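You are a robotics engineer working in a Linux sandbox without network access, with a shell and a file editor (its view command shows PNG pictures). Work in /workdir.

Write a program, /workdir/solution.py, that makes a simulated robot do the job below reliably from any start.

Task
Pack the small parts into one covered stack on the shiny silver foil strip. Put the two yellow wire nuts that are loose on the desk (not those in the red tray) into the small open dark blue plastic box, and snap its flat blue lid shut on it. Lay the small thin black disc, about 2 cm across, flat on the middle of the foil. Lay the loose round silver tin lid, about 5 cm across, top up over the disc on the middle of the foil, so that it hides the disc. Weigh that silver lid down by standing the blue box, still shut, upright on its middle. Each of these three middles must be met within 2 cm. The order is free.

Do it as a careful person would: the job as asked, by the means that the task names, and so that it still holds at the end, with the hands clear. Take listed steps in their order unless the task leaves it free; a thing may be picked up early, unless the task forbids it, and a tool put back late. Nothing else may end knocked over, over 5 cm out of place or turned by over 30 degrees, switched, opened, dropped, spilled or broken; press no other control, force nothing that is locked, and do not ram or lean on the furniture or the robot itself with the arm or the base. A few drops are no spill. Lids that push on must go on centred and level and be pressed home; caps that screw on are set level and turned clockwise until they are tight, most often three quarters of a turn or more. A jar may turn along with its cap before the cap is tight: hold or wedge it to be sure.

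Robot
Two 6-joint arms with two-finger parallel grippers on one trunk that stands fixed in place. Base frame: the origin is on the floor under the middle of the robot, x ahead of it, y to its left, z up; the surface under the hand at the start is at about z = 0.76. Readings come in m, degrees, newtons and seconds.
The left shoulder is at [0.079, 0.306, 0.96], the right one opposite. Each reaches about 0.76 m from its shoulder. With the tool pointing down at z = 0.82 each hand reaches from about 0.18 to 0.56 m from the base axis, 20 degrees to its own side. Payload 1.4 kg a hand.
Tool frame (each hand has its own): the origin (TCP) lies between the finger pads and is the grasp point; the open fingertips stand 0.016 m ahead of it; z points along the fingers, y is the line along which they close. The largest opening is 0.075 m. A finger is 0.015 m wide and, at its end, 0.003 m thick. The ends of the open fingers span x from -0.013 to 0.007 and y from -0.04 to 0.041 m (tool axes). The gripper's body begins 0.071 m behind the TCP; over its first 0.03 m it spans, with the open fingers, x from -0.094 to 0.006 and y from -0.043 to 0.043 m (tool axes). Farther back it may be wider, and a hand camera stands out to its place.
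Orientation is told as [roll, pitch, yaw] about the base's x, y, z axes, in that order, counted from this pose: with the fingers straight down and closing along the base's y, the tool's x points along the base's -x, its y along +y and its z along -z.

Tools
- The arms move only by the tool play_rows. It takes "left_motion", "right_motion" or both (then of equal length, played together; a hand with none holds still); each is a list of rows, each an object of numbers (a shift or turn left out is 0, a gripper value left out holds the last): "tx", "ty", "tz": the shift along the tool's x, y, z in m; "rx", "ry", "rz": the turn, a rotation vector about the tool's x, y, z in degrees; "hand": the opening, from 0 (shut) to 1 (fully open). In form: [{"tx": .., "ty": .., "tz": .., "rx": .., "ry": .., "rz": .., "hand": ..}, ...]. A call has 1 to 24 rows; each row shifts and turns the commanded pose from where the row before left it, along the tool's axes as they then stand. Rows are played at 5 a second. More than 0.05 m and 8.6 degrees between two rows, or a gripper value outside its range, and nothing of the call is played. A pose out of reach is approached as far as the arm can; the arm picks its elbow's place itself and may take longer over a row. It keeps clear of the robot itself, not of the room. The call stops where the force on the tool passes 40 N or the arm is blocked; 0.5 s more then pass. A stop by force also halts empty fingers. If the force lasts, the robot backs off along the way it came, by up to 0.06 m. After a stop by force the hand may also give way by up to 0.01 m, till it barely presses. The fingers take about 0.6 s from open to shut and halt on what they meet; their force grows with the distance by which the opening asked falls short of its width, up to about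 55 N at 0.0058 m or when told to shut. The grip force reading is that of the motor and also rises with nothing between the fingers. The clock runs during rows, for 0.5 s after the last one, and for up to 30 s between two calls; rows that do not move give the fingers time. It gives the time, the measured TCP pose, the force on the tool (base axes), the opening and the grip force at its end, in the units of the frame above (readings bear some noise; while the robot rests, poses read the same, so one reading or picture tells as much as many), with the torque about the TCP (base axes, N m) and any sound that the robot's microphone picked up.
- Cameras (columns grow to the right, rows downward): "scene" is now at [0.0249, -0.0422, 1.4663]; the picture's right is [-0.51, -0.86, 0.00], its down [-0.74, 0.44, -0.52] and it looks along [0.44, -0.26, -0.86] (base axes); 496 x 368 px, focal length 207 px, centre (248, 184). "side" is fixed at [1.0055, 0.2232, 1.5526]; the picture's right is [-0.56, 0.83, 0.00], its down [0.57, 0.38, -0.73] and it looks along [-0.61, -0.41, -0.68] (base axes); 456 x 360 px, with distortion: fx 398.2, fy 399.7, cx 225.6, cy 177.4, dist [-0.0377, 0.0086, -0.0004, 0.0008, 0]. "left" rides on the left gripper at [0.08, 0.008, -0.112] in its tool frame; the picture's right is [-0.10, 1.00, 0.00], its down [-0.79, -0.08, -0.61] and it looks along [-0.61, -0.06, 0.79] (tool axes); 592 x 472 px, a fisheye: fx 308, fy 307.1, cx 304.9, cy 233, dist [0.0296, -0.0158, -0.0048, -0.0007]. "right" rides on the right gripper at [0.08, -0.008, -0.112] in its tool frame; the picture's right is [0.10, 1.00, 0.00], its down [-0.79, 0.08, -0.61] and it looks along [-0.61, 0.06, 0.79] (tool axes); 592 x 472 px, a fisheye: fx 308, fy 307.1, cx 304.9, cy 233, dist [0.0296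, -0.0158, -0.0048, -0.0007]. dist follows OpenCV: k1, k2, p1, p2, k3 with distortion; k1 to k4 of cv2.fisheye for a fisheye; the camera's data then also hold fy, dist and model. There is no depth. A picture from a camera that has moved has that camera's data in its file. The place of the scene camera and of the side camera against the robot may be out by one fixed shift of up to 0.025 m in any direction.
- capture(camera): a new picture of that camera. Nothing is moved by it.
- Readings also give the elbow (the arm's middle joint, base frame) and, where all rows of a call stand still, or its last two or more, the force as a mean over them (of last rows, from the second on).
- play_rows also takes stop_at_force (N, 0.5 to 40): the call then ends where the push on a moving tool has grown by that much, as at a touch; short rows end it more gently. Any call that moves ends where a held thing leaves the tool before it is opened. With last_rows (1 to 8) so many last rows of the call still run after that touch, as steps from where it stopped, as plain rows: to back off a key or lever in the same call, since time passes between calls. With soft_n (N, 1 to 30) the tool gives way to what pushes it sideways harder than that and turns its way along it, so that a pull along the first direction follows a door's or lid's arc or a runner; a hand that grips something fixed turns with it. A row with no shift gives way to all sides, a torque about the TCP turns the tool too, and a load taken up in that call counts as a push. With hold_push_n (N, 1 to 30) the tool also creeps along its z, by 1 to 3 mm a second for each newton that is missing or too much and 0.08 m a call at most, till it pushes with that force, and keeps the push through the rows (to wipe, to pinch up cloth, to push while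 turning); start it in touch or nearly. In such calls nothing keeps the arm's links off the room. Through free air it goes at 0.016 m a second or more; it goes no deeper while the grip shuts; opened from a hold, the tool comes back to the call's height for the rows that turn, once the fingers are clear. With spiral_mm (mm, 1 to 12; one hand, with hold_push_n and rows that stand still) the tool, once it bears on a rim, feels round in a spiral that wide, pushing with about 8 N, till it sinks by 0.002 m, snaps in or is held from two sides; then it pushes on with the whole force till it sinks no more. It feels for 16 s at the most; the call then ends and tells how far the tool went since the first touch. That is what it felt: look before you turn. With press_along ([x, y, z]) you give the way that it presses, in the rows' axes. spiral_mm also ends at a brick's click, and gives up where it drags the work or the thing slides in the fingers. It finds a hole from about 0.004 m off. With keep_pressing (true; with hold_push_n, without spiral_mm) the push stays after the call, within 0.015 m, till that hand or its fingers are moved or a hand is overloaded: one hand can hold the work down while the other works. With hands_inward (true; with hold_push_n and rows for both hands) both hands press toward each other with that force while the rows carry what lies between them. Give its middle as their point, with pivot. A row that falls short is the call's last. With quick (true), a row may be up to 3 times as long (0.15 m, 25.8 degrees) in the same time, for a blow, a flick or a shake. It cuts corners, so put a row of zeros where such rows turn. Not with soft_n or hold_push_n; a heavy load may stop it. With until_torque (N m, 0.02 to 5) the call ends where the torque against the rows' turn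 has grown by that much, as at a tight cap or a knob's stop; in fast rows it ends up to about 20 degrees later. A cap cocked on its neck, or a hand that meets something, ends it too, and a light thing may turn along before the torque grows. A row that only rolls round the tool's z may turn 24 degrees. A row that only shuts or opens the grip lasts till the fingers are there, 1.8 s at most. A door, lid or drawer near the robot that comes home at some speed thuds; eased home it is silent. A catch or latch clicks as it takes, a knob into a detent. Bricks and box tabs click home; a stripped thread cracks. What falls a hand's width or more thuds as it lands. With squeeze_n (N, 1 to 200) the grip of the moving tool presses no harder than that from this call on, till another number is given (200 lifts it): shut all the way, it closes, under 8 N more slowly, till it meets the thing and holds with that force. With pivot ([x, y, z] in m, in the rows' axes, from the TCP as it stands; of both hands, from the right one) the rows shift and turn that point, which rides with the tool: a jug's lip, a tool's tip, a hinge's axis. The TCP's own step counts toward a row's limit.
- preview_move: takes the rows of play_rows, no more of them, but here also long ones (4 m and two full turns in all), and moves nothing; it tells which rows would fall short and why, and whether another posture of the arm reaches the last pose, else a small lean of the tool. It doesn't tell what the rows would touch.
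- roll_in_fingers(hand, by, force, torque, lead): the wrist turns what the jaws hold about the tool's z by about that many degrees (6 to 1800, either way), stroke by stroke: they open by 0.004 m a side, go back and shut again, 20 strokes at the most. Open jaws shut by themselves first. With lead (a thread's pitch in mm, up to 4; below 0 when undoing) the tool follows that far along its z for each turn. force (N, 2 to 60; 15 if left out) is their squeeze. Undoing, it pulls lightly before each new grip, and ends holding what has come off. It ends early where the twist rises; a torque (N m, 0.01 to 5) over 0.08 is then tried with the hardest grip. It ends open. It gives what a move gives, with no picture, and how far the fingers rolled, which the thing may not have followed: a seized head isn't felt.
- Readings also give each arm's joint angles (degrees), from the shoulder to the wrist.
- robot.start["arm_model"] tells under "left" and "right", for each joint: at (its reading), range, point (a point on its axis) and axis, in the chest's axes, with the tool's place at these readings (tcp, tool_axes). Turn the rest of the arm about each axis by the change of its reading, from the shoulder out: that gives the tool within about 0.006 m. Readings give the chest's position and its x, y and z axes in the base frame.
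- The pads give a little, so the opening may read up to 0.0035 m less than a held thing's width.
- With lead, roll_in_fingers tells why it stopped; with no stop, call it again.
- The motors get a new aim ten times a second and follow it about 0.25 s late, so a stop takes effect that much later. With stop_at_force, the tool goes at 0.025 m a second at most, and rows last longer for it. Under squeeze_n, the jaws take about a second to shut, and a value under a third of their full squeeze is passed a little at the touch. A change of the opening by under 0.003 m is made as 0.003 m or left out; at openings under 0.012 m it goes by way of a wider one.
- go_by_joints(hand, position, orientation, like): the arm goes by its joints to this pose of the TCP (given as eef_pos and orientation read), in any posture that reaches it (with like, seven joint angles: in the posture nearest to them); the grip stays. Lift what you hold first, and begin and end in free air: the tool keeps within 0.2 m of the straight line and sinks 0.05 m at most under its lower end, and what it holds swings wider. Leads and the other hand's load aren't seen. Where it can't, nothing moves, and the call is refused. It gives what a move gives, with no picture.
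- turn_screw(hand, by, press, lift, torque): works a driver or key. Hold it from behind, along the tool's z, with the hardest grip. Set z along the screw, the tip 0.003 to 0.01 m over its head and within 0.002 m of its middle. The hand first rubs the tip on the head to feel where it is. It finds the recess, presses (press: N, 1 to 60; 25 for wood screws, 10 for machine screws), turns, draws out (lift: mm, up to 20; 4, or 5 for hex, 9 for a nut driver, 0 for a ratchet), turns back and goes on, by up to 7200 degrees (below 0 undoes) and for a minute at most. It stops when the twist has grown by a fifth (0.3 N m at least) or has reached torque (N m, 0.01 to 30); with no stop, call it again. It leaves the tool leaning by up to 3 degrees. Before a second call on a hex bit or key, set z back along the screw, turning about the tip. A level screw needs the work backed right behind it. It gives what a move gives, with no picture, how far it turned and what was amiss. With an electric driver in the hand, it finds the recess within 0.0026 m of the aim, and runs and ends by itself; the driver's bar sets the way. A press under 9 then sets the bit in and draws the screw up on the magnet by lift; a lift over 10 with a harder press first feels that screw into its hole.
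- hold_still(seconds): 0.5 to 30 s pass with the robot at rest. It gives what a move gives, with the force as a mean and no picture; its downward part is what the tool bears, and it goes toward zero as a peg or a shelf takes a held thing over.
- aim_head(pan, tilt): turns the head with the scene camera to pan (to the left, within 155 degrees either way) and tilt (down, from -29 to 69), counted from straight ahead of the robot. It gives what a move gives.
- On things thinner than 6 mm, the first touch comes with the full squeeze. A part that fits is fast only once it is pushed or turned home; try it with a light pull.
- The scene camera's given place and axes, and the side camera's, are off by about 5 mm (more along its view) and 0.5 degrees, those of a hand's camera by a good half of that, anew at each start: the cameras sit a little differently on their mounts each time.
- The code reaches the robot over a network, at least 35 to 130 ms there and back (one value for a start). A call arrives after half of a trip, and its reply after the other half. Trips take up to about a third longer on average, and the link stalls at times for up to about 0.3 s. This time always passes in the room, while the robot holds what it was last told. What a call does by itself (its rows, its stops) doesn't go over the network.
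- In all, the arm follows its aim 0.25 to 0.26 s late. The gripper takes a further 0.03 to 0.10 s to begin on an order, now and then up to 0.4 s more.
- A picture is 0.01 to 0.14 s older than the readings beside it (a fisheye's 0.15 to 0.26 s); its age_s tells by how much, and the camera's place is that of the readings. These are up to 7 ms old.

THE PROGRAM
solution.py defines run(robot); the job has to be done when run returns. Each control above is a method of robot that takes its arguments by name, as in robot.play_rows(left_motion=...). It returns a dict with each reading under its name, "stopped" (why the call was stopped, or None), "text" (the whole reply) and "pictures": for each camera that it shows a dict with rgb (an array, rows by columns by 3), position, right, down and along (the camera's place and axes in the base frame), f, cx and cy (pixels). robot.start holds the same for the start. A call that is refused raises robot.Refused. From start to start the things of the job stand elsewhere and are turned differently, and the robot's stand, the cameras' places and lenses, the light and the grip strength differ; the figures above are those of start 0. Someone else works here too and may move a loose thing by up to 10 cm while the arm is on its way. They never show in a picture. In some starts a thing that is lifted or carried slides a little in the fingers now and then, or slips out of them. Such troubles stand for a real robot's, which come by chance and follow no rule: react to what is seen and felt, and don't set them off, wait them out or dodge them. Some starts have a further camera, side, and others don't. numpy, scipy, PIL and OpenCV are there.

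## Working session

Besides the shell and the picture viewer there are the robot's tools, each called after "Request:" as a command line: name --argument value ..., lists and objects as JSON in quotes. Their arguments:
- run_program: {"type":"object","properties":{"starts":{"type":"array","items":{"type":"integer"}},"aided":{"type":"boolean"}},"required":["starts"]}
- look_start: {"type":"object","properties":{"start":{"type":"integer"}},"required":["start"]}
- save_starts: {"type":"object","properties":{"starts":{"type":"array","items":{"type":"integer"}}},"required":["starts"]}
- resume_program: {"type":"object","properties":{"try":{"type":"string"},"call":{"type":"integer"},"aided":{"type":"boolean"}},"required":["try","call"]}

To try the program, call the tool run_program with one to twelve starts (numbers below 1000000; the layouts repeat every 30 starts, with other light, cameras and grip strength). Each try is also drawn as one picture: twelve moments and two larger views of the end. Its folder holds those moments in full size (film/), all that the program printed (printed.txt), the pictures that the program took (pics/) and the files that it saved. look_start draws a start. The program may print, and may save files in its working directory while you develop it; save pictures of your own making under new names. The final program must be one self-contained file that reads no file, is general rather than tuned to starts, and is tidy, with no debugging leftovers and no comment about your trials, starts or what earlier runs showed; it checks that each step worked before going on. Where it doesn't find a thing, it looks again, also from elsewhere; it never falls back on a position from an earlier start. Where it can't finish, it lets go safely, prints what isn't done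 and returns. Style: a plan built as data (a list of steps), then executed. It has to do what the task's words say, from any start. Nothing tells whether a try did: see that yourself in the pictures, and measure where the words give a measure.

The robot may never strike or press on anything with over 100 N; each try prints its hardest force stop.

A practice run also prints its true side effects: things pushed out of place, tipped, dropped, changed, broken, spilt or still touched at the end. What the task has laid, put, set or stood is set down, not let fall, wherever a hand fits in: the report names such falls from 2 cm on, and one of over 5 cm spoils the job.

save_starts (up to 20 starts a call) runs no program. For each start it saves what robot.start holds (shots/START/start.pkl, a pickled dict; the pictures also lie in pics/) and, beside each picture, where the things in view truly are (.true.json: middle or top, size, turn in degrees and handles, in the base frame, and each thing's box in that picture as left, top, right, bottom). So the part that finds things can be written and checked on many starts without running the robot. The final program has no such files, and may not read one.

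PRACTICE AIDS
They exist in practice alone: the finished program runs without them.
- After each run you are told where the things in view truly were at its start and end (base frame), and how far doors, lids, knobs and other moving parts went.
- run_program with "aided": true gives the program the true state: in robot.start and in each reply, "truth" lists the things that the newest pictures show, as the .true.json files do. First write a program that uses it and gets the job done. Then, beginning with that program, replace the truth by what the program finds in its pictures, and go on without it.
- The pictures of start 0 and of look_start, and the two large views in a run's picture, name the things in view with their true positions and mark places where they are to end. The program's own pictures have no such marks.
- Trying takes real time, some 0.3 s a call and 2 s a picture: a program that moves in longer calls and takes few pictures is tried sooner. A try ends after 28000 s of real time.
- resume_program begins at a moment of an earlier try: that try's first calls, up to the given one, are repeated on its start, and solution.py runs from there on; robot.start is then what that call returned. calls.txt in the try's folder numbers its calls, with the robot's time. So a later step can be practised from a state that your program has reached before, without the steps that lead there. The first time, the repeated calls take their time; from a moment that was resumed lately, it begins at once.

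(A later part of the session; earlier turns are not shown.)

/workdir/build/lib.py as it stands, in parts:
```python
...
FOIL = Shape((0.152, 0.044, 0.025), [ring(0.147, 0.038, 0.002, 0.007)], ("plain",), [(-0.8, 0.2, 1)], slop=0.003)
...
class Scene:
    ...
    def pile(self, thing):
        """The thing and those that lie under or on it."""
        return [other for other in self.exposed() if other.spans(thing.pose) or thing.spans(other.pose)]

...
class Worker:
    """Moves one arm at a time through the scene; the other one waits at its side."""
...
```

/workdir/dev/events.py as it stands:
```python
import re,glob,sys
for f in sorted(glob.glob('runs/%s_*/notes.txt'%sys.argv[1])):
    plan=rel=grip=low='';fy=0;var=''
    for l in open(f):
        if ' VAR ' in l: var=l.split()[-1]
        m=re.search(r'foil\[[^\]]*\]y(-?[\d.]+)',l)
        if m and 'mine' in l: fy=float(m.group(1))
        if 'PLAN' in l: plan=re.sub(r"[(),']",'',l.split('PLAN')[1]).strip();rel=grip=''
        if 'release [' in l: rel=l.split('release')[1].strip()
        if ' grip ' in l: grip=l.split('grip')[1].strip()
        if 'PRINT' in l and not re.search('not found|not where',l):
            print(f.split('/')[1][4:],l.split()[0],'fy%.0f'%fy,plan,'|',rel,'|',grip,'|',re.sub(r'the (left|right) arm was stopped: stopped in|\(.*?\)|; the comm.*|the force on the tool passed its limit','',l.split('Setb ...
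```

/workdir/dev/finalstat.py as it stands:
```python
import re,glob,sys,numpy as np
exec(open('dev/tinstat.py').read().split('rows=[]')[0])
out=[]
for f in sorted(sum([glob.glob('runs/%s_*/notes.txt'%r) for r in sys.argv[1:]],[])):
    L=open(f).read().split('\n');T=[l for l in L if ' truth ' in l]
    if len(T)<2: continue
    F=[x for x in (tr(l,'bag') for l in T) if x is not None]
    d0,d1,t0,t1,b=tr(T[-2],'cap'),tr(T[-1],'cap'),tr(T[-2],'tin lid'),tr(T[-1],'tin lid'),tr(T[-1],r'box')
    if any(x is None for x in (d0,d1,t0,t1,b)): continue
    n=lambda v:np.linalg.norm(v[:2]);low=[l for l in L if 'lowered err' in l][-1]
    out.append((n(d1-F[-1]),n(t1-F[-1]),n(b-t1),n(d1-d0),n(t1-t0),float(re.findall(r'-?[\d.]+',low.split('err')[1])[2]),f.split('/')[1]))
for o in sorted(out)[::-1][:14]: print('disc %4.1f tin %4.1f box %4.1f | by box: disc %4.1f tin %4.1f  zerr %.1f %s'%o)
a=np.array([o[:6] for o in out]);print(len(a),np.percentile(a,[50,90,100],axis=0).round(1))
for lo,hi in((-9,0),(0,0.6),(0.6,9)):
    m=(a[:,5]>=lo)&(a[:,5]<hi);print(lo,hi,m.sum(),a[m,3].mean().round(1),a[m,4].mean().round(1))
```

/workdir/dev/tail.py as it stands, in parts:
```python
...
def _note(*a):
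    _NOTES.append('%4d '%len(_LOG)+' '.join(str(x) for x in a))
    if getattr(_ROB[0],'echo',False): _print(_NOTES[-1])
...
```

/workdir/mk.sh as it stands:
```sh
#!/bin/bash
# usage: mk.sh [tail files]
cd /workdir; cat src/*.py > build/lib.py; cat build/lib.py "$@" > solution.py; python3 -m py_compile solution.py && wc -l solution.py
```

Request:
run_program --starts '[63,64,65,66,67,68,69,70]' --aided true

```text
start 63: the program ran to its end; ended at 322 s after 223 calls; force stops 0; side effects: none; picture: runs/036_start63/film.png
truly, at the start (base frame, m): yellow wire nut middle [0.31, 0.19, 0.769], turned 159.0 degrees; blue pill box middle [0.357, -0.072, 0.781], turned -90.0 degrees; yellow wire nut middle [0.354, 0.078, 0.769], turned -69.0 degrees; lens cap middle [0.297, 0.119, 0.763], turned 17.0 degrees; antistatic bag middle [0.234, -0.14, 0.767], its own corners [[0.213, -0.066, 0.761], [0.217, -0.214, 0.76], [0.254, -0.212, 0.771], [0.25, -0.067, 0.774]], 100% lying open; wide screw tin lid middle [0.22, -0.01, 0.765], turned -90.0 degrees; blue pill box lid middle [0.32, -0.18, 0.763], turned -90.0 degrees; black patch cable middle [0.433, 0.291, 0.763]; screw bag middle [0.495, -0.111, 0.765], its own corners [[0.448, -0.125, 0.765], [0.509, -0.158, 0.764], [0.54, -0.099, 0.765], [0.481, -0.067, 0.766]], 100% lying open; desk display middle [0.516, 0.245, 0.81], turned -34.0 degrees; white dimmer knob middle [0.542, -0.024, 0.814], turned to -0.0 degrees (shut 0.0, open 300.0); loyalty card middle [0.474, 0.064, 0.76], turned -101.0 degrees; plastic vial middle [0.513, 0.159, 0.764], turned -86.0 degrees; white dimmer middle [0.542, -0.024, 0.793], turned -82.0 degrees; narrow screw tin lid middle [0.25, 0.45, 0.793], turned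 -90.0 degrees; wide screw tin middle [0.332, 0.43, 0.779], turned 104.0 degrees
truly, at the end (base frame, m): yellow wire nut middle [0.245, -0.128, 0.784], turned 57.0 degrees; blue pill box middle [0.235, -0.138, 0.792], turned -133.0 degrees; yellow wire nut middle [0.221, -0.152, 0.784], turned -67.0 degrees; lens cap middle [0.234, -0.138, 0.764], turned -86.0 degrees; antistatic bag middle [0.236, -0.139, 0.762], its own corners [[0.213, -0.066, 0.766], [0.217, -0.213, 0.764], [0.256, -0.212, 0.767], [0.252, -0.065, 0.766]], 100% lying open; wide screw tin lid middle [0.236, -0.139, 0.766], turned -133.0 degrees; narrow screw tin lid middle [0.25, 0.45, 0.793], turned -90.0 degrees; narrow screw tin middle [0.25, 0.45, 0.777], turned -90.0 degrees; wide screw tin middle [0.332, 0.43, 0.779], turned 104.0 degrees; black patch cable middle [0.433, 0.291, 0.763]; extension cord middle [0.47, -0.403, 0.764]; patch cable plug middle [0.441, 0.525, 0.763], turned 165.0 degrees; blue pill box lid middle [0.235, -0.138, 0.816], turned -133.0 degrees; desk display middle [0.516, 0.245, 0.81], turned -34.0 degrees; extension cord middle [0.51, -0.266, 0.766]; extension cord socket middle [0.542, -0.493, 0.772], turned 20.0 degrees
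truly, parts that move: white dimmer knob turns from 0 (shut) to 300 (open) degrees: -0 at the start, -0 to -0 on the way, -0 at the end; clamp strap slides from 2 (shut) to 0 (open) mm: 0.1 at the start, 0.1 to 0.1 on the way, 0.1 at the end; second plate screw turns from 1080 (shut) to 0 (open) degrees: 1080 at the start, 1080 to 1080 on the way, 1080 at the end; near clamp screw turns from 720 (shut) to 0 (open) degrees: 0 at the start, 0 to 0 on the way, 0 at the end; first plate screw turns from 1080 (shut) to 0 (open) degrees: 1080 at the start, 1080 to 1080 on the way, 1080 at the end

start 64: the program ran to its end; ended at 311 s after 224 calls; force stops 0; side effects: none; picture: runs/036_start64/film.png
truly, at the start (base frame, m): yellow wire nut middle [0.334, 0.272, 0.769], turned 0.0 degrees; blue pill box middle [0.328, -0.079, 0.781], turned -90.0 degrees; yellow wire nut middle [0.383, 0.143, 0.769], turned 88.0 degrees; lens cap middle [0.374, -0.025, 0.763], turned -84.0 degrees; antistatic bag middle [0.234, -0.14, 0.767], its own corners [[0.213, -0.066, 0.761], [0.217, -0.214, 0.76], [0.254, -0.212, 0.771], [0.25, -0.067, 0.774]], 100% lying open; wide screw tin lid middle [0.22, -0.01, 0.765], turned -90.0 degrees; blue pill box lid middle [0.32, -0.18, 0.763], turned -90.0 degrees; loyalty card middle [0.474, 0.064, 0.76], turned -101.0 degrees; screw bag middle [0.495, -0.111, 0.765], its own corners [[0.448, -0.125, 0.765], [0.509, -0.158, 0.764], [0.54, -0.099, 0.765], [0.481, -0.067, 0.766]], 100% lying open; mounting screw middle [0.493, -0.103, 0.763], turned 6.0 degrees; mounting screw middle [0.497, -0.113, 0.763], turned 13.0 degrees; mounting screw middle [0.502, -0.122, 0.762], turned 18.0 degrees; black patch cable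 middle [0.433, 0.291, 0.763]; plastic vial middle [0.513, 0.158, 0.764], turned -86.0 degrees; white dimmer knob middle [0.542, -0.024, 0.814], turned to -0.0 degrees (shut 0.0, open 300.0); desk display middle [0.516, 0.245, 0.81], turned -34.0 degrees
truly, at the end (base frame, m): yellow wire nut middle [0.242, -0.129, 0.783], turned -134.0 degrees; blue pill box middle [0.233, -0.139, 0.791], turned -134.0 degrees; yellow wire nut middle [0.216, -0.155, 0.783], turned 70.0 degrees; lens cap middle [0.233, -0.137, 0.764], turned -108.0 degrees; antistatic bag middle [0.236, -0.14, 0.762], its own corners [[0.213, -0.067, 0.767], [0.216, -0.213, 0.765], [0.255, -0.213, 0.766], [0.252, -0.067, 0.767]], 100% lying open; wide screw tin lid middle [0.234, -0.14, 0.765], turned -125.0 degrees; narrow screw tin lid middle [0.25, 0.45, 0.793], turned -90.0 degrees; narrow screw tin middle [0.25, 0.45, 0.777], turned -90.0 degrees; wide screw tin middle [0.357, 0.373, 0.779], turned 93.0 degrees; extension cord middle [0.47, -0.403, 0.764]; black patch cable middle [0.433, 0.291, 0.763]; patch cable plug middle [0.441, 0.525, 0.763], turned 165.0 degrees; blue pill box lid middle [0.233, -0.139, 0.815], turned -133.0 degrees; extension cord middle [0.51, -0.266, 0.766]; desk display middle [0.516, 0.245, 0.81], turned -34.0 degrees; extension cord socket middle [0.542, -0.494, 0.772], turned 20.0 degrees
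truly, parts that move: white dimmer knob turns from 0 (shut) to 300 (open) degrees: -0 at the start, -0 to -0 on the way, -0 at the end; clamp strap slides from 2 (shut) to 0 (open) mm: 0.1 at the start, 0.1 to 0.1 on the way, 0.1 at the end; second plate screw turns from 1080 (shut) to 0 (open) degrees: 1080 at the start, 1080 to 1080 on the way, 1080 at the end; near clamp screw turns from 720 (shut) to 0 (open) degrees: 0 at the start, 0 to 0 on the way, 0 at the end; first plate screw turns from 1080 (shut) to 0 (open) degrees: 1080 at the start, 1080 to 1080 on the way, 1080 at the end

start 65: the program ran to its end; ended at 313 s after 221 calls; force stops 0; side effects: none; picture: runs/036_start65/film.png
truly, at the start (base frame, m): yellow wire nut middle [0.523, 0.009, 0.769], turned -131.0 degrees; blue pill box middle [0.343, -0.1, 0.781], turned -135.0 degrees; yellow wire nut middle [0.33, -0.05, 0.769], turned -65.0 degrees; lens cap middle [0.393, -0.048, 0.763], turned 52.0 degrees; antistatic bag middle [0.208, -0.123, 0.767], its own corners [[0.245, -0.056, 0.761], [0.144, -0.163, 0.76], [0.171, -0.188, 0.771], [0.271, -0.083, 0.774]], 100% lying open; wide screw tin lid middle [0.29, -0.021, 0.765], turned -135.0 degrees; screw bag middle [0.413, -0.287, 0.765], its own corners [[0.37, -0.264, 0.765], [0.389, -0.33, 0.764], [0.453, -0.31, 0.765], [0.434, -0.246, 0.766]], 100% lying open; mounting screw middle [0.41, -0.3, 0.762], turned -27.0 degrees; white dimmer knob middle [0.508, -0.259, 0.814], turned to -0.0 degrees (shut 0.0, open 300.0); blue pill box lid middle [0.24, -0.212, 0.763], turned -135.0 degrees; clamp strap middle [0.467, -0.313, 0.785], slid to 0.0001 (shut 0.002, open 0.0); white dimmer middle [0.508, -0.259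, 0.793], turned -127.0 degrees; long screwdriver middle [0.427, -0.385, 0.771], turned 22.0 degrees; white metal box middle [0.503, -0.265, 0.78], turned -127.0 degrees; extension cord middle [0.314, -0.408, 0.766]; wire stripper middle [0.421, -0.422, 0.765], turned 23.0 degrees
truly, at the end (base frame, m): yellow wire nut middle [0.195, -0.132, 0.783], turned -139.0 degrees; blue pill box middle [0.21, -0.125, 0.791], turned -164.0 degrees; yellow wire nut middle [0.223, -0.118, 0.783], turned -177.0 degrees; lens cap middle [0.209, -0.122, 0.764], turned -35.0 degrees; antistatic bag middle [0.211, -0.125, 0.762], its own corners [[0.246, -0.057, 0.766], [0.145, -0.164, 0.764], [0.173, -0.19, 0.766], [0.274, -0.085, 0.766]], 100% lying open; wide screw tin lid middle [0.209, -0.124, 0.765], turned -112.0 degrees; extension cord middle [0.314, -0.408, 0.766]; long screwdriver middle [0.427, -0.385, 0.771], turned 22.0 degrees; extension cord middle [0.189, -0.476, 0.764]; wire stripper middle [0.421, -0.422, 0.765], turned 23.0 degrees; wire stripper handle middle [0.408, -0.449, 0.765], turned to 0.0 degrees (shut 0.0, open 18.0); spinner wheel middle [0.408, -0.501, 0.767], turned to -0.0 degrees (shut 0.0, open 360.0); fidget spinner middle [0.408, -0.501, 0.767], turned -31.0 degrees; blue wire spool middle [0.407, -0.551, 0.78], turned -135.0 degrees; screw bag middle [0.413, -0.287, 0.765], its own corners [[0.37, -0.264, 0.765], [0.389, -0.33, 0.764], [0.453, -0.31, 0.765], [0.434, -0.246, 0.766]], 100% lying open; cord label card middle [0.361, -0.564, 0.76], its own corners [[0.361, -0.515, 0.76], [0.311, -0.558, 0.76], [0.36, -0.614, 0.76], [0.41, -0.57, 0.76]], 100% lying open
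truly, parts that move: white dimmer knob turns from 0 (shut) to 300 (open) degrees: -0 at the start, -0 to -0 on the way, -0 at the end; clamp strap slides from 2 (shut) to 0 (open) mm: 0.1 at the start, 0.1 to 0.1 on the way, 0.1 at the end; wire stripper handle turns from 0 (shut) to 18 (open) degrees: 0 at the start, 0 to 0 on the way, 0 at the end; spinner wheel turns from 0 (shut) to 360 (open) degrees: -0 at the start, -0 to -0 on the way, -0 at the end; second plate screw turns from 1080 (shut) to 0 (open) degrees: 1080 at the start, 1080 to 1080 on the way, 1080 at the end; first plate screw turns from 1080 (shut) to 0 (open) degrees: 1080 at the start, 1080 to 1080 on the way, 1080 at the end; near clamp screw turns from 720 (shut) to 0 (open) degrees: 0 at the start, 0 to 0 on the way, 0 at the end; far clamp screw turns from 720 (shut) to 0 (open) degrees: 0 at the start, 0 to 0 on the way, 0 at the end

start 66: the program ran to its end; ended at 323 s after 230 calls; force stops 0; side effects: none; picture: runs/036_start66/film.png
truly, at the start (base frame, m): yellow wire nut middle [0.283, 0.163, 0.769], turned -50.0 degrees; blue pill box middle [0.334, 0.011, 0.781], turned -90.0 degrees; yellow wire nut middle [0.229, 0.144, 0.769], turned -94.0 degrees; lens cap middle [0.311, 0.203, 0.763], turned -92.0 degrees; antistatic bag middle [0.234, -0.09, 0.767], its own corners [[0.213, -0.016, 0.761], [0.217, -0.164, 0.76], [0.254, -0.162, 0.771], [0.25, -0.017, 0.774]], 100% lying open; wide screw tin lid middle [0.22, 0.04, 0.765], turned -90.0 degrees; blue pill box lid middle [0.32, -0.13, 0.763], turned -90.0 degrees; black patch cable middle [0.433, 0.341, 0.763]; wide screw tin middle [0.221, 0.418, 0.779], turned -53.0 degrees; desk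 display middle [0.516, 0.295, 0.81], turned -34.0 degrees; plastic vial middle [0.513, 0.208, 0.764], turned -86.0 degrees; narrow screw tin lid middle [0.25, 0.5, 0.793], turned -90.0 degrees; screw bag middle [0.495, -0.061, 0.765], its own corners [[0.448, -0.075, 0.765], [0.509, -0.108, 0.764], [0.54, -0.049, 0.765], [0.481, -0.017, 0.766]], 100% lying open; loyalty card middle [0.474, 0.114, 0.76], turned -101.0 degrees; narrow screw tin middle [0.25, 0.5, 0.777], turned -90.0 degrees; white dimmer knob middle [0.542, 0.026, 0.814], turned to -0.0 degrees (shut 0.0, open 300.0)
truly, at the end (base frame, m): yellow wire nut middle [0.244, -0.102, 0.783], turned -79.0 degrees; blue pill box middle [0.236, -0.088, 0.791], turned -59.0 degrees; yellow wire nut middle [0.229, -0.075, 0.783], turned -108.0 degrees; lens cap middle [0.237, -0.085, 0.764], turned -78.0 degrees; antistatic bag middle [0.236, -0.088, 0.762], its own corners [[0.213, -0.015, 0.765], [0.216, -0.162, 0.764], [0.255, -0.161, 0.767], [0.252, -0.014, 0.765]], 100% lying open; wide screw tin lid middle [0.235, -0.086, 0.765], turned -88.0 degrees; wide screw tin middle [0.221, 0.418, 0.779], turned -53.0 degrees; narrow screw tin lid middle [0.25, 0.5, 0.793], turned -90.0 degrees; narrow screw tin middle [0.25, 0.5, 0.777], turned -90.0 degrees; black patch cable middle [0.433, 0.341, 0.763]; extension cord middle [0.47, -0.353, 0.764]; patch cable plug middle [0.441, 0.575, 0.763], turned 165.0 degrees; desk display middle [0.516, 0.295, 0.81], turned -34.0 degrees; extension cord socket middle [0.542, -0.444, 0.772], turned 20.0 degrees; blue pill box lid middle [0.236, -0.088, 0.815], turned -59.0 degrees; string light bundle middle [0.496, -0.612, 0.782], turned -78.0 degrees
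truly, parts that move: white dimmer knob turns from 0 (shut) to 300 (open) degrees: -0 at the start, -0 to -0 on the way, -0 at the end; clamp strap slides from 2 (shut) to 0 (open) mm: 0.1 at the start, 0.1 to 0.1 on the way, 0.1 at the end; near clamp screw turns from 720 (shut) to 0 (open) degrees: 0 at the start, 0 to 0 on the way, 0 at the end; first plate screw turns from 1080 (shut) to 0 (open) degrees: 1080 at the start, 1080 to 1080 on the way, 1080 at the end; second plate screw turns from 1080 (shut) to 0 (open) degrees: 1080 at the start, 1080 to 1080 on the way, 1080 at the end

start 67: the program ran to its end; ended at 292 s after 217 calls; force stops 0; side effects: none; picture: runs/036_start67/film.png
truly, at the start (base frame, m): yellow wire nut middle [0.438, 0.01, 0.769], turned 149.0 degrees; blue pill box middle [0.313, -0.163, 0.781], turned -135.0 degrees; yellow wire nut middle [0.366, -0.088, 0.769], turned 156.0 degrees; lens cap middle [0.484, -0.129, 0.763], turned -153.0 degrees; antistatic bag middle [0.208, -0.194, 0.767], its own corners [[0.245, -0.126, 0.761], [0.144, -0.234, 0.76], [0.171, -0.259, 0.771], [0.271, -0.153, 0.774]], 100% lying open; wide screw tin lid middle [0.29, -0.092, 0.765], turned -135.0 degrees; blue pill box lid middle [0.24, -0.283, 0.763], turned -135.0 degrees; screw bag middle [0.413, -0.358, 0.765], its own corners [[0.37, -0.334, 0.765], [0.39, -0.401, 0.764], [0.453, -0.381, 0.765], [0.434, -0.316, 0.766]], 100% lying open; mounting screw middle [0.41, -0.37, 0.762], turned -27.0 degrees; extension cord middle [0.314, -0.478, 0.766]; white dimmer knob middle [0.508, -0.33, 0.814], turned to -0.0 degrees (shut 0.0, open 300.0); long screwdriver middle [0.428, -0.455, 0.771], turned 22.0 degrees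; white dimmer middle [0.508, -0.33, 0.793], turned -127.0 degrees; white metal box middle [0.503, -0.336, 0.78], turned -127.0 degrees; wire stripper middle [0.421, -0.493, 0.765], turned 23.0 degrees; extension cord middle [0.189, -0.547, 0.764]
truly, at the end (base frame, m): yellow wire nut middle [0.195, -0.201, 0.783], turned -118.0 degrees; blue pill box middle [0.21, -0.193, 0.791], turned -147.0 degrees; yellow wire nut middle [0.223, -0.185, 0.783], turned 163.0 degrees; lens cap middle [0.208, -0.191, 0.764], turned 100.0 degrees; antistatic bag middle [0.211, -0.195, 0.762], its own corners [[0.246, -0.126, 0.766], [0.146, -0.234, 0.764], [0.174, -0.26, 0.767], [0.274, -0.153, 0.766]], 100% lying open; wide screw tin lid middle [0.21, -0.193, 0.765], turned 110.0 degrees; extension cord middle [0.314, -0.478, 0.766]; long screwdriver middle [0.428, -0.455, 0.771], turned 22.0 degrees; screw bag middle [0.413, -0.358, 0.765], its own corners [[0.37, -0.334, 0.765], [0.39, -0.401, 0.764], [0.453, -0.381, 0.765], [0.434, -0.316, 0.766]], 100% lying open; extension cord middle [0.189, -0.547, 0.764]; wire stripper middle [0.421, -0.493, 0.765], turned 23.0 degrees; blue pill box lid middle [0.21, -0.193, 0.815], turned -147.0 degrees; wire stripper handle middle [0.408, -0.52, 0.765], turned to 0.0 degrees (shut 0.0, open 18.0); clamp strap middle [0.467, -0.383, 0.785], slid to 0.0001 (shut 0.002, open 0.0); white dimmer knob middle [0.508, -0.33, 0.814], turned to -0.0 degrees (shut 0.0, open 300.0); spinner wheel middle [0.408, -0.572, 0.767], turned to -0.0 degrees (shut 0.0, open 360.0)
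truly, parts that move: white dimmer knob turns from 0 (shut) to 300 (open) degrees: -0 at the start, -0 to -0 on the way, -0 at the end; wire stripper handle turns from 0 (shut) to 18 (open) degrees: 0 at the start, 0 to 0 on the way, 0 at the end; spinner wheel turns from 0 (shut) to 360 (open) degrees: -0 at the start, -0 to -0 on the way, -0 at the end; near clamp screw turns from 720 (shut) to 0 (open) degrees: 0 at the start, 0 to 0 on the way, 0 at the end; clamp strap slides from 2 (shut) to 0 (open) mm: 0.1 at the start, 0.1 to 0.1 on the way, 0.1 at the end; second plate screw turns from 1080 (shut) to 0 (open) degrees: 1080 at the start, 1080 to 1080 on the way, 1080 at the end; first plate screw turns from 1080 (shut) to 0 (open) degrees: 1080 at the start, 1080 to 1080 on the way, 1080 at the end; far clamp screw turns from 720 (shut) to 0 (open) degrees: 0 at the start, 0 to 0 on the way, 0 at the end

start 68: the program ran to its end; ended at 312 s after 220 calls; force stops 0; side effects: none; picture: runs/036_start68/film.png
truly, at the start (base frame, m): yellow wire nut middle [0.381, -0.057, 0.769], turned -165.0 degrees; blue pill box middle [0.328, -0.161, 0.781], turned -135.0 degrees; yellow wire nut middle [0.32, -0.098, 0.769], turned -132.0 degrees; lens cap middle [0.357, 0.124, 0.763], turned 65.0 degrees; antistatic bag middle [0.208, -0.123, 0.767], its own corners [[0.245, -0.056, 0.761], [0.144, -0.163, 0.76], [0.171, -0.188, 0.771], [0.271, -0.083, 0.774]], 100% lying open; wide screw tin lid middle [0.29, -0.021, 0.765], turned -135.0 degrees; blue pill box lid middle [0.24, -0.212, 0.763], turned -135.0 degrees; screw bag middle [0.413, -0.287, 0.765], its own corners [[0.37, -0.264, 0.765], [0.389, -0.33, 0.764], [0.453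, -0.31, 0.765], [0.434, -0.246, 0.766]], 100% lying open; extension cord middle [0.314, -0.408, 0.766]; long screwdriver middle [0.427, -0.385, 0.771], turned 22.0 degrees; clamp strap middle [0.467, -0.313, 0.785], slid to 0.0001 (shut 0.002, open 0.0); white dimmer knob middle [0.508, -0.259, 0.814], turned to -0.0 degrees (shut 0.0, open 300.0); white dimmer middle [0.508, -0.259, 0.793], turned -127.0 degrees; wire stripper middle [0.421, -0.422, 0.765], turned 23.0 degrees; white metal box middle [0.503, -0.265, 0.78], turned -127.0 degrees; wire stripper handle middle [0.408, -0.449, 0.765], turned to 0.0 degrees (shut 0.0, open 18.0)
truly, at the end (base frame, m): yellow wire nut middle [0.196, -0.127, 0.783], turned -179.0 degrees; blue pill box middle [0.211, -0.123, 0.791], turned -163.0 degrees; lens cap middle [0.212, -0.133, 0.764], turned 69.0 degrees; antistatic bag middle [0.209, -0.124, 0.762], its own corners [[0.245, -0.056, 0.765], [0.143, -0.162, 0.765], [0.171, -0.189, 0.767], [0.273, -0.084, 0.766]], 100% lying open; wide screw tin lid middle [0.209, -0.122, 0.765], turned -149.0 degrees; extension cord middle [0.314, -0.408, 0.766]; long screwdriver middle [0.427, -0.385, 0.771], turned 22.0 degrees; extension cord middle [0.189, -0.476, 0.764]; wire stripper middle [0.421, -0.422, 0.765], turned 23.0 degrees; wire stripper handle middle [0.408, -0.449, 0.765], turned to 0.0 degrees (shut 0.0, open 18.0); spinner wheel middle [0.408, -0.501, 0.767], turned to -0.0 degrees (shut 0.0, open 360.0); fidget spinner middle [0.408, -0.501, 0.767], turned -31.0 degrees; screw bag middle [0.413, -0.287, 0.765], its own corners [[0.37, -0.264, 0.765], [0.389, -0.33, 0.764], [0.453, -0.31, 0.765], [0.434, -0.246, 0.766]], 100% lying open; blue wire spool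 middle [0.407, -0.551, 0.78], turned -135.0 degrees; cord label card middle [0.361, -0.564, 0.76], its own corners [[0.361, -0.515, 0.76], [0.311, -0.558, 0.76], [0.36, -0.614, 0.76], [0.41, -0.57, 0.76]], 100% lying open; extension cord socket middle [0.176, -0.591, 0.772], turned -25.0 degrees
truly, parts that move: clamp strap slides from 2 (shut) to 0 (open) mm: 0.1 at the start, 0.1 to 0.1 on the way, 0.1 at the end; white dimmer knob turns from 0 (shut) to 300 (open) degrees: -0 at the start, -0 to -0 on the way, -0 at the end; wire stripper handle turns from 0 (shut) to 18 (open) degrees: 0 at the start, 0 to 0 on the way, 0 at the end; spinner wheel turns from 0 (shut) to 360 (open) degrees: -0 at the start, -0 to -0 on the way, -0 at the end; second plate screw turns from 1080 (shut) to 0 (open) degrees: 1080 at the start, 1080 to 1080 on the way, 1080 at the end; first plate screw turns from 1080 (shut) to 0 (open) degrees: 1080 at the start, 1080 to 1080 on the way, 1080 at the end; near clamp screw turns from 720 (shut) to 0 (open) degrees: 0 at the start, 0 to 0 on the way, 0 at the end; far clamp screw turns from 720 (shut) to 0 (open) degrees: 0 at the start, 0 to 0 on the way, 0 at the end

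start 69: the program ran to its end; ended at 299 s after 223 calls; force stops 0; side effects: none; picture: runs/036_start69/film.png
truly, at the start (base frame, m): yellow wire nut middle [0.301, 0.054, 0.769], turned 164.0 degrees; blue pill box middle [0.368, 0.01, 0.781], turned -90.0 degrees; yellow wire nut middle [0.294, 0.121, 0.769], turned 6.0 degrees; lens cap middle [0.252, 0.139, 0.763], turned -76.0 degrees; antistatic bag middle [0.234, -0.09, 0.767], its own corners [[0.213, -0.016, 0.761], [0.217, -0.164, 0.76], [0.254, -0.162, 0.771], [0.25, -0.017, 0.774]], 100% lying open; wide screw tin lid middle [0.22, 0.04, 0.765], turned -90.0 degrees; blue pill box lid middle [0.32, -0.13, 0.763], turned -90.0 degrees; loyalty card middle [0.474, 0.114, 0.76], turned -101.0 degrees; plastic vial middle [0.513, 0.208, 0.764], turned -86.0 degrees; black patch cable middle [0.433, 0.341, 0.763]; desk display middle [0.516, 0.295, 0.81], turned -34.0 degrees; white dimmer knob middle [0.542, 0.026, 0.814], turned to -0.0 degrees (shut 0.0, open 300.0); white dimmer middle [0.542, 0.026, 0.793], turned -82.0 degrees; screw bag middle [0.495, -0.061, 0.765], its own corners [[0.448, -0.075, 0.765], [0.509, -0.108, 0.764], [0.54, -0.049, 0.765], [0.481, -0.017, 0.766]], 100% lying open; mounting screw middle [0.493, -0.053, 0.763], turned 6.0 degrees; mounting screw middle [0.497, -0.063, 0.763], turned 13.0 degrees
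truly, at the end (base frame, m): yellow wire nut middle [0.226, -0.101, 0.783], turned 60.0 degrees; blue pill box middle [0.237, -0.091, 0.791], turned -134.0 degrees; yellow wire nut middle [0.248, -0.079, 0.783], turned -97.0 degrees; lens cap middle [0.245, -0.098, 0.764], turned -64.0 degrees; antistatic bag middle [0.237, -0.09, 0.762], its own corners [[0.214, -0.017, 0.763], [0.219, -0.164, 0.764], [0.258, -0.162, 0.766], [0.253, -0.017, 0.767]], 100% lying open; wide screw tin lid middle [0.237, -0.092, 0.765], turned -118.0 degrees; narrow screw tin lid middle [0.25, 0.5, 0.793], turned -90.0 degrees; wide screw tin middle [0.332, 0.479, 0.779], turned 82.0 degrees; narrow screw tin middle [0.25, 0.5, 0.777], turned -90.0 degrees; black patch cable middle [0.433, 0.341, 0.763]; extension cord middle [0.47, -0.353, 0.764]; patch cable plug middle [0.441, 0.575, 0.763], turned 165.0 degrees; desk display middle [0.516, 0.295, 0.81], turned -34.0 degrees; extension cord socket middle [0.542, -0.444, 0.772], turned 20.0 degrees; blue pill box lid middle [0.237, -0.091, 0.815], turned -134.0 degrees; string light bundle middle [0.496, -0.612, 0.782], turned -78.0 degrees
truly, parts that move: white dimmer knob turns from 0 (shut) to 300 (open) degrees: -0 at the start, -0 to -0 on the way, -0 at the end; near clamp screw turns from 720 (shut) to 0 (open) degrees: 0 at the start, 0 to 0 on the way, 0 at the end; clamp strap slides from 2 (shut) to 0 (open) mm: 0.1 at the start, 0.1 to 0.1 on the way, 0.1 at the end; second plate screw turns from 1080 (shut) to 0 (open) degrees: 1080 at the start, 1080 to 1080 on the way, 1080 at the end; first plate screw turns from 1080 (shut) to 0 (open) degrees: 1080 at the start, 1080 to 1080 on the way, 1080 at the end

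start 70: the program ran to its end; ended at 329 s after 225 calls; force stops 0; side effects: none; picture: runs/036_start70/film.png
truly, at the start (base frame, m): yellow wire nut middle [0.366, 0.146, 0.769], turned 103.0 degrees; blue pill box middle [0.382, -0.061, 0.781], turned -90.0 degrees; yellow wire nut middle [0.333, 0.087, 0.769], turned 119.0 degrees; lens cap middle [0.334, 0.169, 0.763], turned 177.0 degrees; antistatic bag middle [0.234, -0.14, 0.767], its own corners [[0.213, -0.066, 0.761], [0.217, -0.214, 0.76], [0.254, -0.212, 0.771], [0.25, -0.067, 0.774]], 100% lying open; wide screw tin lid middle [0.22, -0.01, 0.765], turned -90.0 degrees; blue pill box lid middle [0.32, -0.18, 0.763], turned -90.0 degrees; black patch cable middle [0.433, 0.291, 0.763]; desk display middle [0.516, 0.245, 0.81], turned -34.0 degrees; loyalty card middle [0.474, 0.064, 0.76], turned -101.0 degrees; plastic vial middle [0.513, 0.158, 0.764], turned -86.0 degrees; screw bag middle [0.495, -0.111, 0.765], its own corners [[0.448, -0.125, 0.765], [0.509, -0.158, 0.764], [0.54, -0.099, 0.765], [0.481, -0.067, 0.766]], 100% lying open; white dimmer knob middle [0.542, -0.024, 0.814], turned to -0.0 degrees (shut 0.0, open 300.0); white dimmer middle [0.542, -0.024, 0.793], turned -82.0 degrees; narrow screw tin lid middle [0.25, 0.45, 0.793], turned -90.0 degrees; wide screw tin middle [0.336, 0.437, 0.779], turned 99.0 degrees
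truly, at the end (base frame, m): yellow wire nut middle [0.244, -0.127, 0.783], turned 0.0 degrees; blue pill box middle [0.233, -0.139, 0.791], turned -133.0 degrees; yellow wire nut middle [0.224, -0.15, 0.783], turned 61.0 degrees; lens cap middle [0.227, -0.133, 0.764], turned -164.0 degrees; antistatic bag middle [0.236, -0.139, 0.762], its own corners [[0.213, -0.066, 0.765], [0.217, -0.213, 0.761], [0.255, -0.212, 0.766], [0.252, -0.065, 0.765]], 100% lying open; wide screw tin lid middle [0.233, -0.138, 0.765], turned -118.0 degrees; narrow screw tin lid middle [0.25, 0.45, 0.793], turned -90.0 degrees; narrow screw tin middle [0.25, 0.45, 0.777], turned -90.0 degrees; wide screw tin middle [0.336, 0.437, 0.779], turned 99.0 degrees; black patch cable middle [0.433, 0.291, 0.763]; extension cord middle [0.47, -0.403, 0.764]; patch cable plug middle [0.441, 0.525, 0.763], turned 165.0 degrees; blue pill box lid middle [0.234, -0.139, 0.815], turned -133.0 degrees; desk display middle [0.516, 0.245, 0.81], turned -34.0 degrees; extension cord middle [0.51, -0.266, 0.766]; extension cord socket middle [0.542, -0.494, 0.772], turned 20.0 degrees
truly, parts that move: white dimmer knob turns from 0 (shut) to 300 (open) degrees: -0 at the start, -0 to -0 on the way, -0 at the end; clamp strap slides from 2 (shut) to 0 (open) mm: 0.1 at the start, 0.1 to 0.1 on the way, 0.1 at the end; second plate screw turns from 1080 (shut) to 0 (open) degrees: 1080 at the start, 1080 to 1080 on the way, 1080 at the end; near clamp screw turns from 720 (shut) to 0 (open) degrees: 0 at the start, 0 to 0 on the way, 0 at the end; first plate screw turns from 1080 (shut) to 0 (open) degrees: 1080 at the start, 1080 to 1080 on the way, 1080 at the end
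```

```bash
cd /workdir; wc -l src/*.py; python3 dev/finalstat.py 036; python3 dev/events.py 036; cp -r src src_v8; cat > dev/cycle2.py <<'EOF'


# ======== harness: repeated tin placings
_CAP=1000
_print=lambda *a:None
_pick=Worker.pick
def _pk(w,hold,grasp):
    on=any(t.shape is FOIL for t in w.scene.pile(hold.thing))
    if on: _note('LIFT',hold.thing.name)
    _pick(w,hold,grasp)
Worker.pick=_pk
EOF
sed -n '/^def _run/,$p' dev/cycle.py | sed 's/_VAR\[0\]=1-cycle%2;_note(.VAR.,_VAR\[0\]\*0.001)/pass/' >> dev/cycle2.py; tail -22 dev/cycle2.py; ./mk.sh dev/tail.py dev/cycle2.py
```

```text
   17 src/00_head.py
   87 src/10_geom.py
  232 src/20_arm.py
  177 src/30_view.py
  187 src/40_calib.py
  172 src/50_things.py
  249 src/60_scene.py
   85 src/70_plan.py
  315 src/80_work.py
  197 src/85_place.py
  100 src/90_job.py
 1818 total
disc 11.3 tin  2.0 box  1.0 | by box: disc 14.2 tin  2.2  zerr -0.1 036_start69
disc 10.8 tin  3.2 box  1.0 | by box: disc 10.3 tin  0.0  zerr -0.6 036_start70
disc  9.5 tin  2.0 box  2.2 | by box: disc  8.1 tin  0.0  zerr -0.6 036_start68
disc  5.0 tin  2.2 box  0.0 | by box: disc  1.4 tin  1.0  zerr 0.3 036_start67
disc  4.2 tin  2.0 box  1.4 | by box: disc  2.2 tin  1.4  zerr -0.4 036_start64
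disc  3.6 tin  2.2 box  1.4 | by box: disc  1.0 tin  1.0  zerr -0.4 036_start65
disc  3.2 tin  2.2 box  2.2 | by box: disc  0.0 tin  0.0  zerr 0.5 036_start66
disc  2.2 tin  0.0 box  1.4 | by box: disc  0.0 tin  1.0  zerr 0.5 036_start63
8 [[ 4.6  2.1  1.4  1.8  1.  -0.2]
 [11.   2.5  2.2 11.5  1.7  0.5]
 [11.3  3.2  2.2 14.2  2.2  0.5]]
-9 0 5 7.2 0.9
0 0.6 3 0.5 0.7
0.6 9 0 nan nan
    if on: _note('LIFT',hold.thing.name)
    _pick(w,hold,grasp)
Worker.pick=_pk
def _run(robot):
    things = {name: Thing(name, shapes) for name, shapes in THINGS.items()}
    worker = Worker(robot, list(things.values()));worker.begin()
    disc,tin,foil=things['black disc'],things['tin lid'],things['foil']
    a=Step(disc,OnTop(worker.scene,foil),[]);b=Step(tin,Over(worker.scene,disc),[a])
    def off(w):
        if not w.scene.hold and not tin.known: w.locate(tin)
        w.carry(tin,OnDesk(w.free_spot(tin,MIDDLE)));disc.known=True
        w.look_at(w.busy,disc,np.r_[disc.place,DESK,w.busy.bearing(disc.place)/2,0])
    for cycle in range(16):
        if len(_LOG)>850 or disc.searches>1 or foil.searches>1 or tin.searches>1: break
        pass
        for arm in worker.arms: arm.shunned.clear()
        for _ in range(3):
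            if not a.done(): succeeds(worker,attempt,a,[tin])
        succeeds(worker,attempt,b,[])
        for _ in range(3):
            if worker.scene.hold or tin.pose is None or foil.spans(tin.pose): succeeds(worker,off)
    succeeds(worker,Worker.stand_down,Worker.put_away)
1924 solution.py/workdir/dev/finalstat.py:15: RuntimeWarning: Mean of empty slice.
  m=(a[:,5]>=lo)&(a[:,5]<hi);print(lo,hi,m.sum(),a[m,3].mean().round(1),a[m,4].mean().round(1))
numpy/_core/_methods.py:144: RuntimeWarning: invalid value encountered in scalar divide
  ret = ret.dtype.type(ret / rcount)
```

```bash
cd /workdir; cat dev/finalstat.py; python3 dev/finalstat.py 021 022 023 025 026 032 036 2>/dev/null | awk 'NR<=16 || /^[0-9 -]/'
```

```text
import re,glob,sys,numpy as np
exec(open('dev/tinstat.py').read().split('rows=[]')[0])
out=[]
for f in sorted(sum([glob.glob('runs/%s_*/notes.txt'%r) for r in sys.argv[1:]],[])):
    L=open(f).read().split('\n');T=[l for l in L if ' truth ' in l]
    if len(T)<2: continue
    F=[x for x in (tr(l,'bag') for l in T) if x is not None]
    d0,d1,t0,t1,b=tr(T[-2],'cap'),tr(T[-1],'cap'),tr(T[-2],'tin lid'),tr(T[-1],'tin lid'),tr(T[-1],r'box')
    if any(x is None for x in (d0,d1,t0,t1,b)): continue
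    n=lambda v:np.linalg.norm(v[:2]);low=[l for l in L if 'lowered err' in l][-1]
    out.append((n(d1-F[-1]),n(t1-F[-1]),n(b-t1),n(d1-d0),n(t1-t0),float(re.findall(r'-?[\d.]+',low.split('err')[1])[2]),f.split('/')[1]))
for o in sorted(out)[::-1][:14]: print('disc %4.1f tin %4.1f box %4.1f | by box: disc %4.1f tin %4.1f  zerr %.1f %s'%o)
a=np.array([o[:6] for o in out]);print(len(a),np.percentile(a,[50,90,100],axis=0).round(1))
for lo,hi in((-9,0),(0,0.6),(0.6,9)):
    m=(a[:,5]>=lo)&(a[:,5]<hi);print(lo,hi,m.sum(),a[m,3].mean().round(1),a[m,4].mean().round(1))
disc 16.6 tin  7.8 box  2.2 | by box: disc  1.4 tin  1.0  zerr -0.5 032_start60
disc 12.6 tin  8.2 box  2.0 | by box: disc 12.0 tin  1.0  zerr 0.0 026_start47
disc 12.0 tin  4.0 box  2.2 | by box: disc 10.8 tin  0.0  zerr -0.7 022_start16
disc 11.3 tin  2.0 box  1.0 | by box: disc 14.2 tin  2.2  zerr -0.1 036_start69
disc 10.8 tin  3.2 box  1.0 | by box: disc 10.3 tin  0.0  zerr -0.6 036_start70
disc  9.5 tin  2.0 box  2.2 | by box: disc  8.1 tin  0.0  zerr -0.6 036_start68
disc  9.5 tin  1.4 box  2.0 | by box: disc 10.3 tin  1.4  zerr 0.3 032_start61
disc  8.5 tin  3.2 box  1.0 | by box: disc  4.2 tin  1.0  zerr -0.5 025_start41
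disc  8.5 tin  3.2 box  2.2 | by box: disc  5.8 tin  3.2  zerr -0.3 026_start53
disc  8.5 tin  2.2 box  1.0 | by box: disc  8.9 tin  1.0  zerr 1.0 022_start10
disc  8.1 tin  0.0 box  2.2 | by box: disc  1.0 tin  2.2  zerr -0.1 021_start13
disc  7.3 tin  6.0 box  2.8 | by box: disc  2.0 tin  1.0  zerr -0.7 026_start54
disc  7.2 tin  4.0 box  1.0 | by box: disc 12.1 tin  1.0  zerr 0.1 022_start18
disc  7.1 tin  4.1 box  1.0 | by box: disc  0.0 tin  0.0  zerr 0.7 026_start48
55 [[  3.2   3.2   2.    0.    1.    0. ]
 [  9.5   5.8   2.8   9.8   2.1   0.7]
 [ 16.6   8.2 146.6  14.2   3.6   1. ]]
-9 0 27 3.4 1.2
0 0.6 19 2.0 0.8
0.6 9 9 1.2 0.6
```

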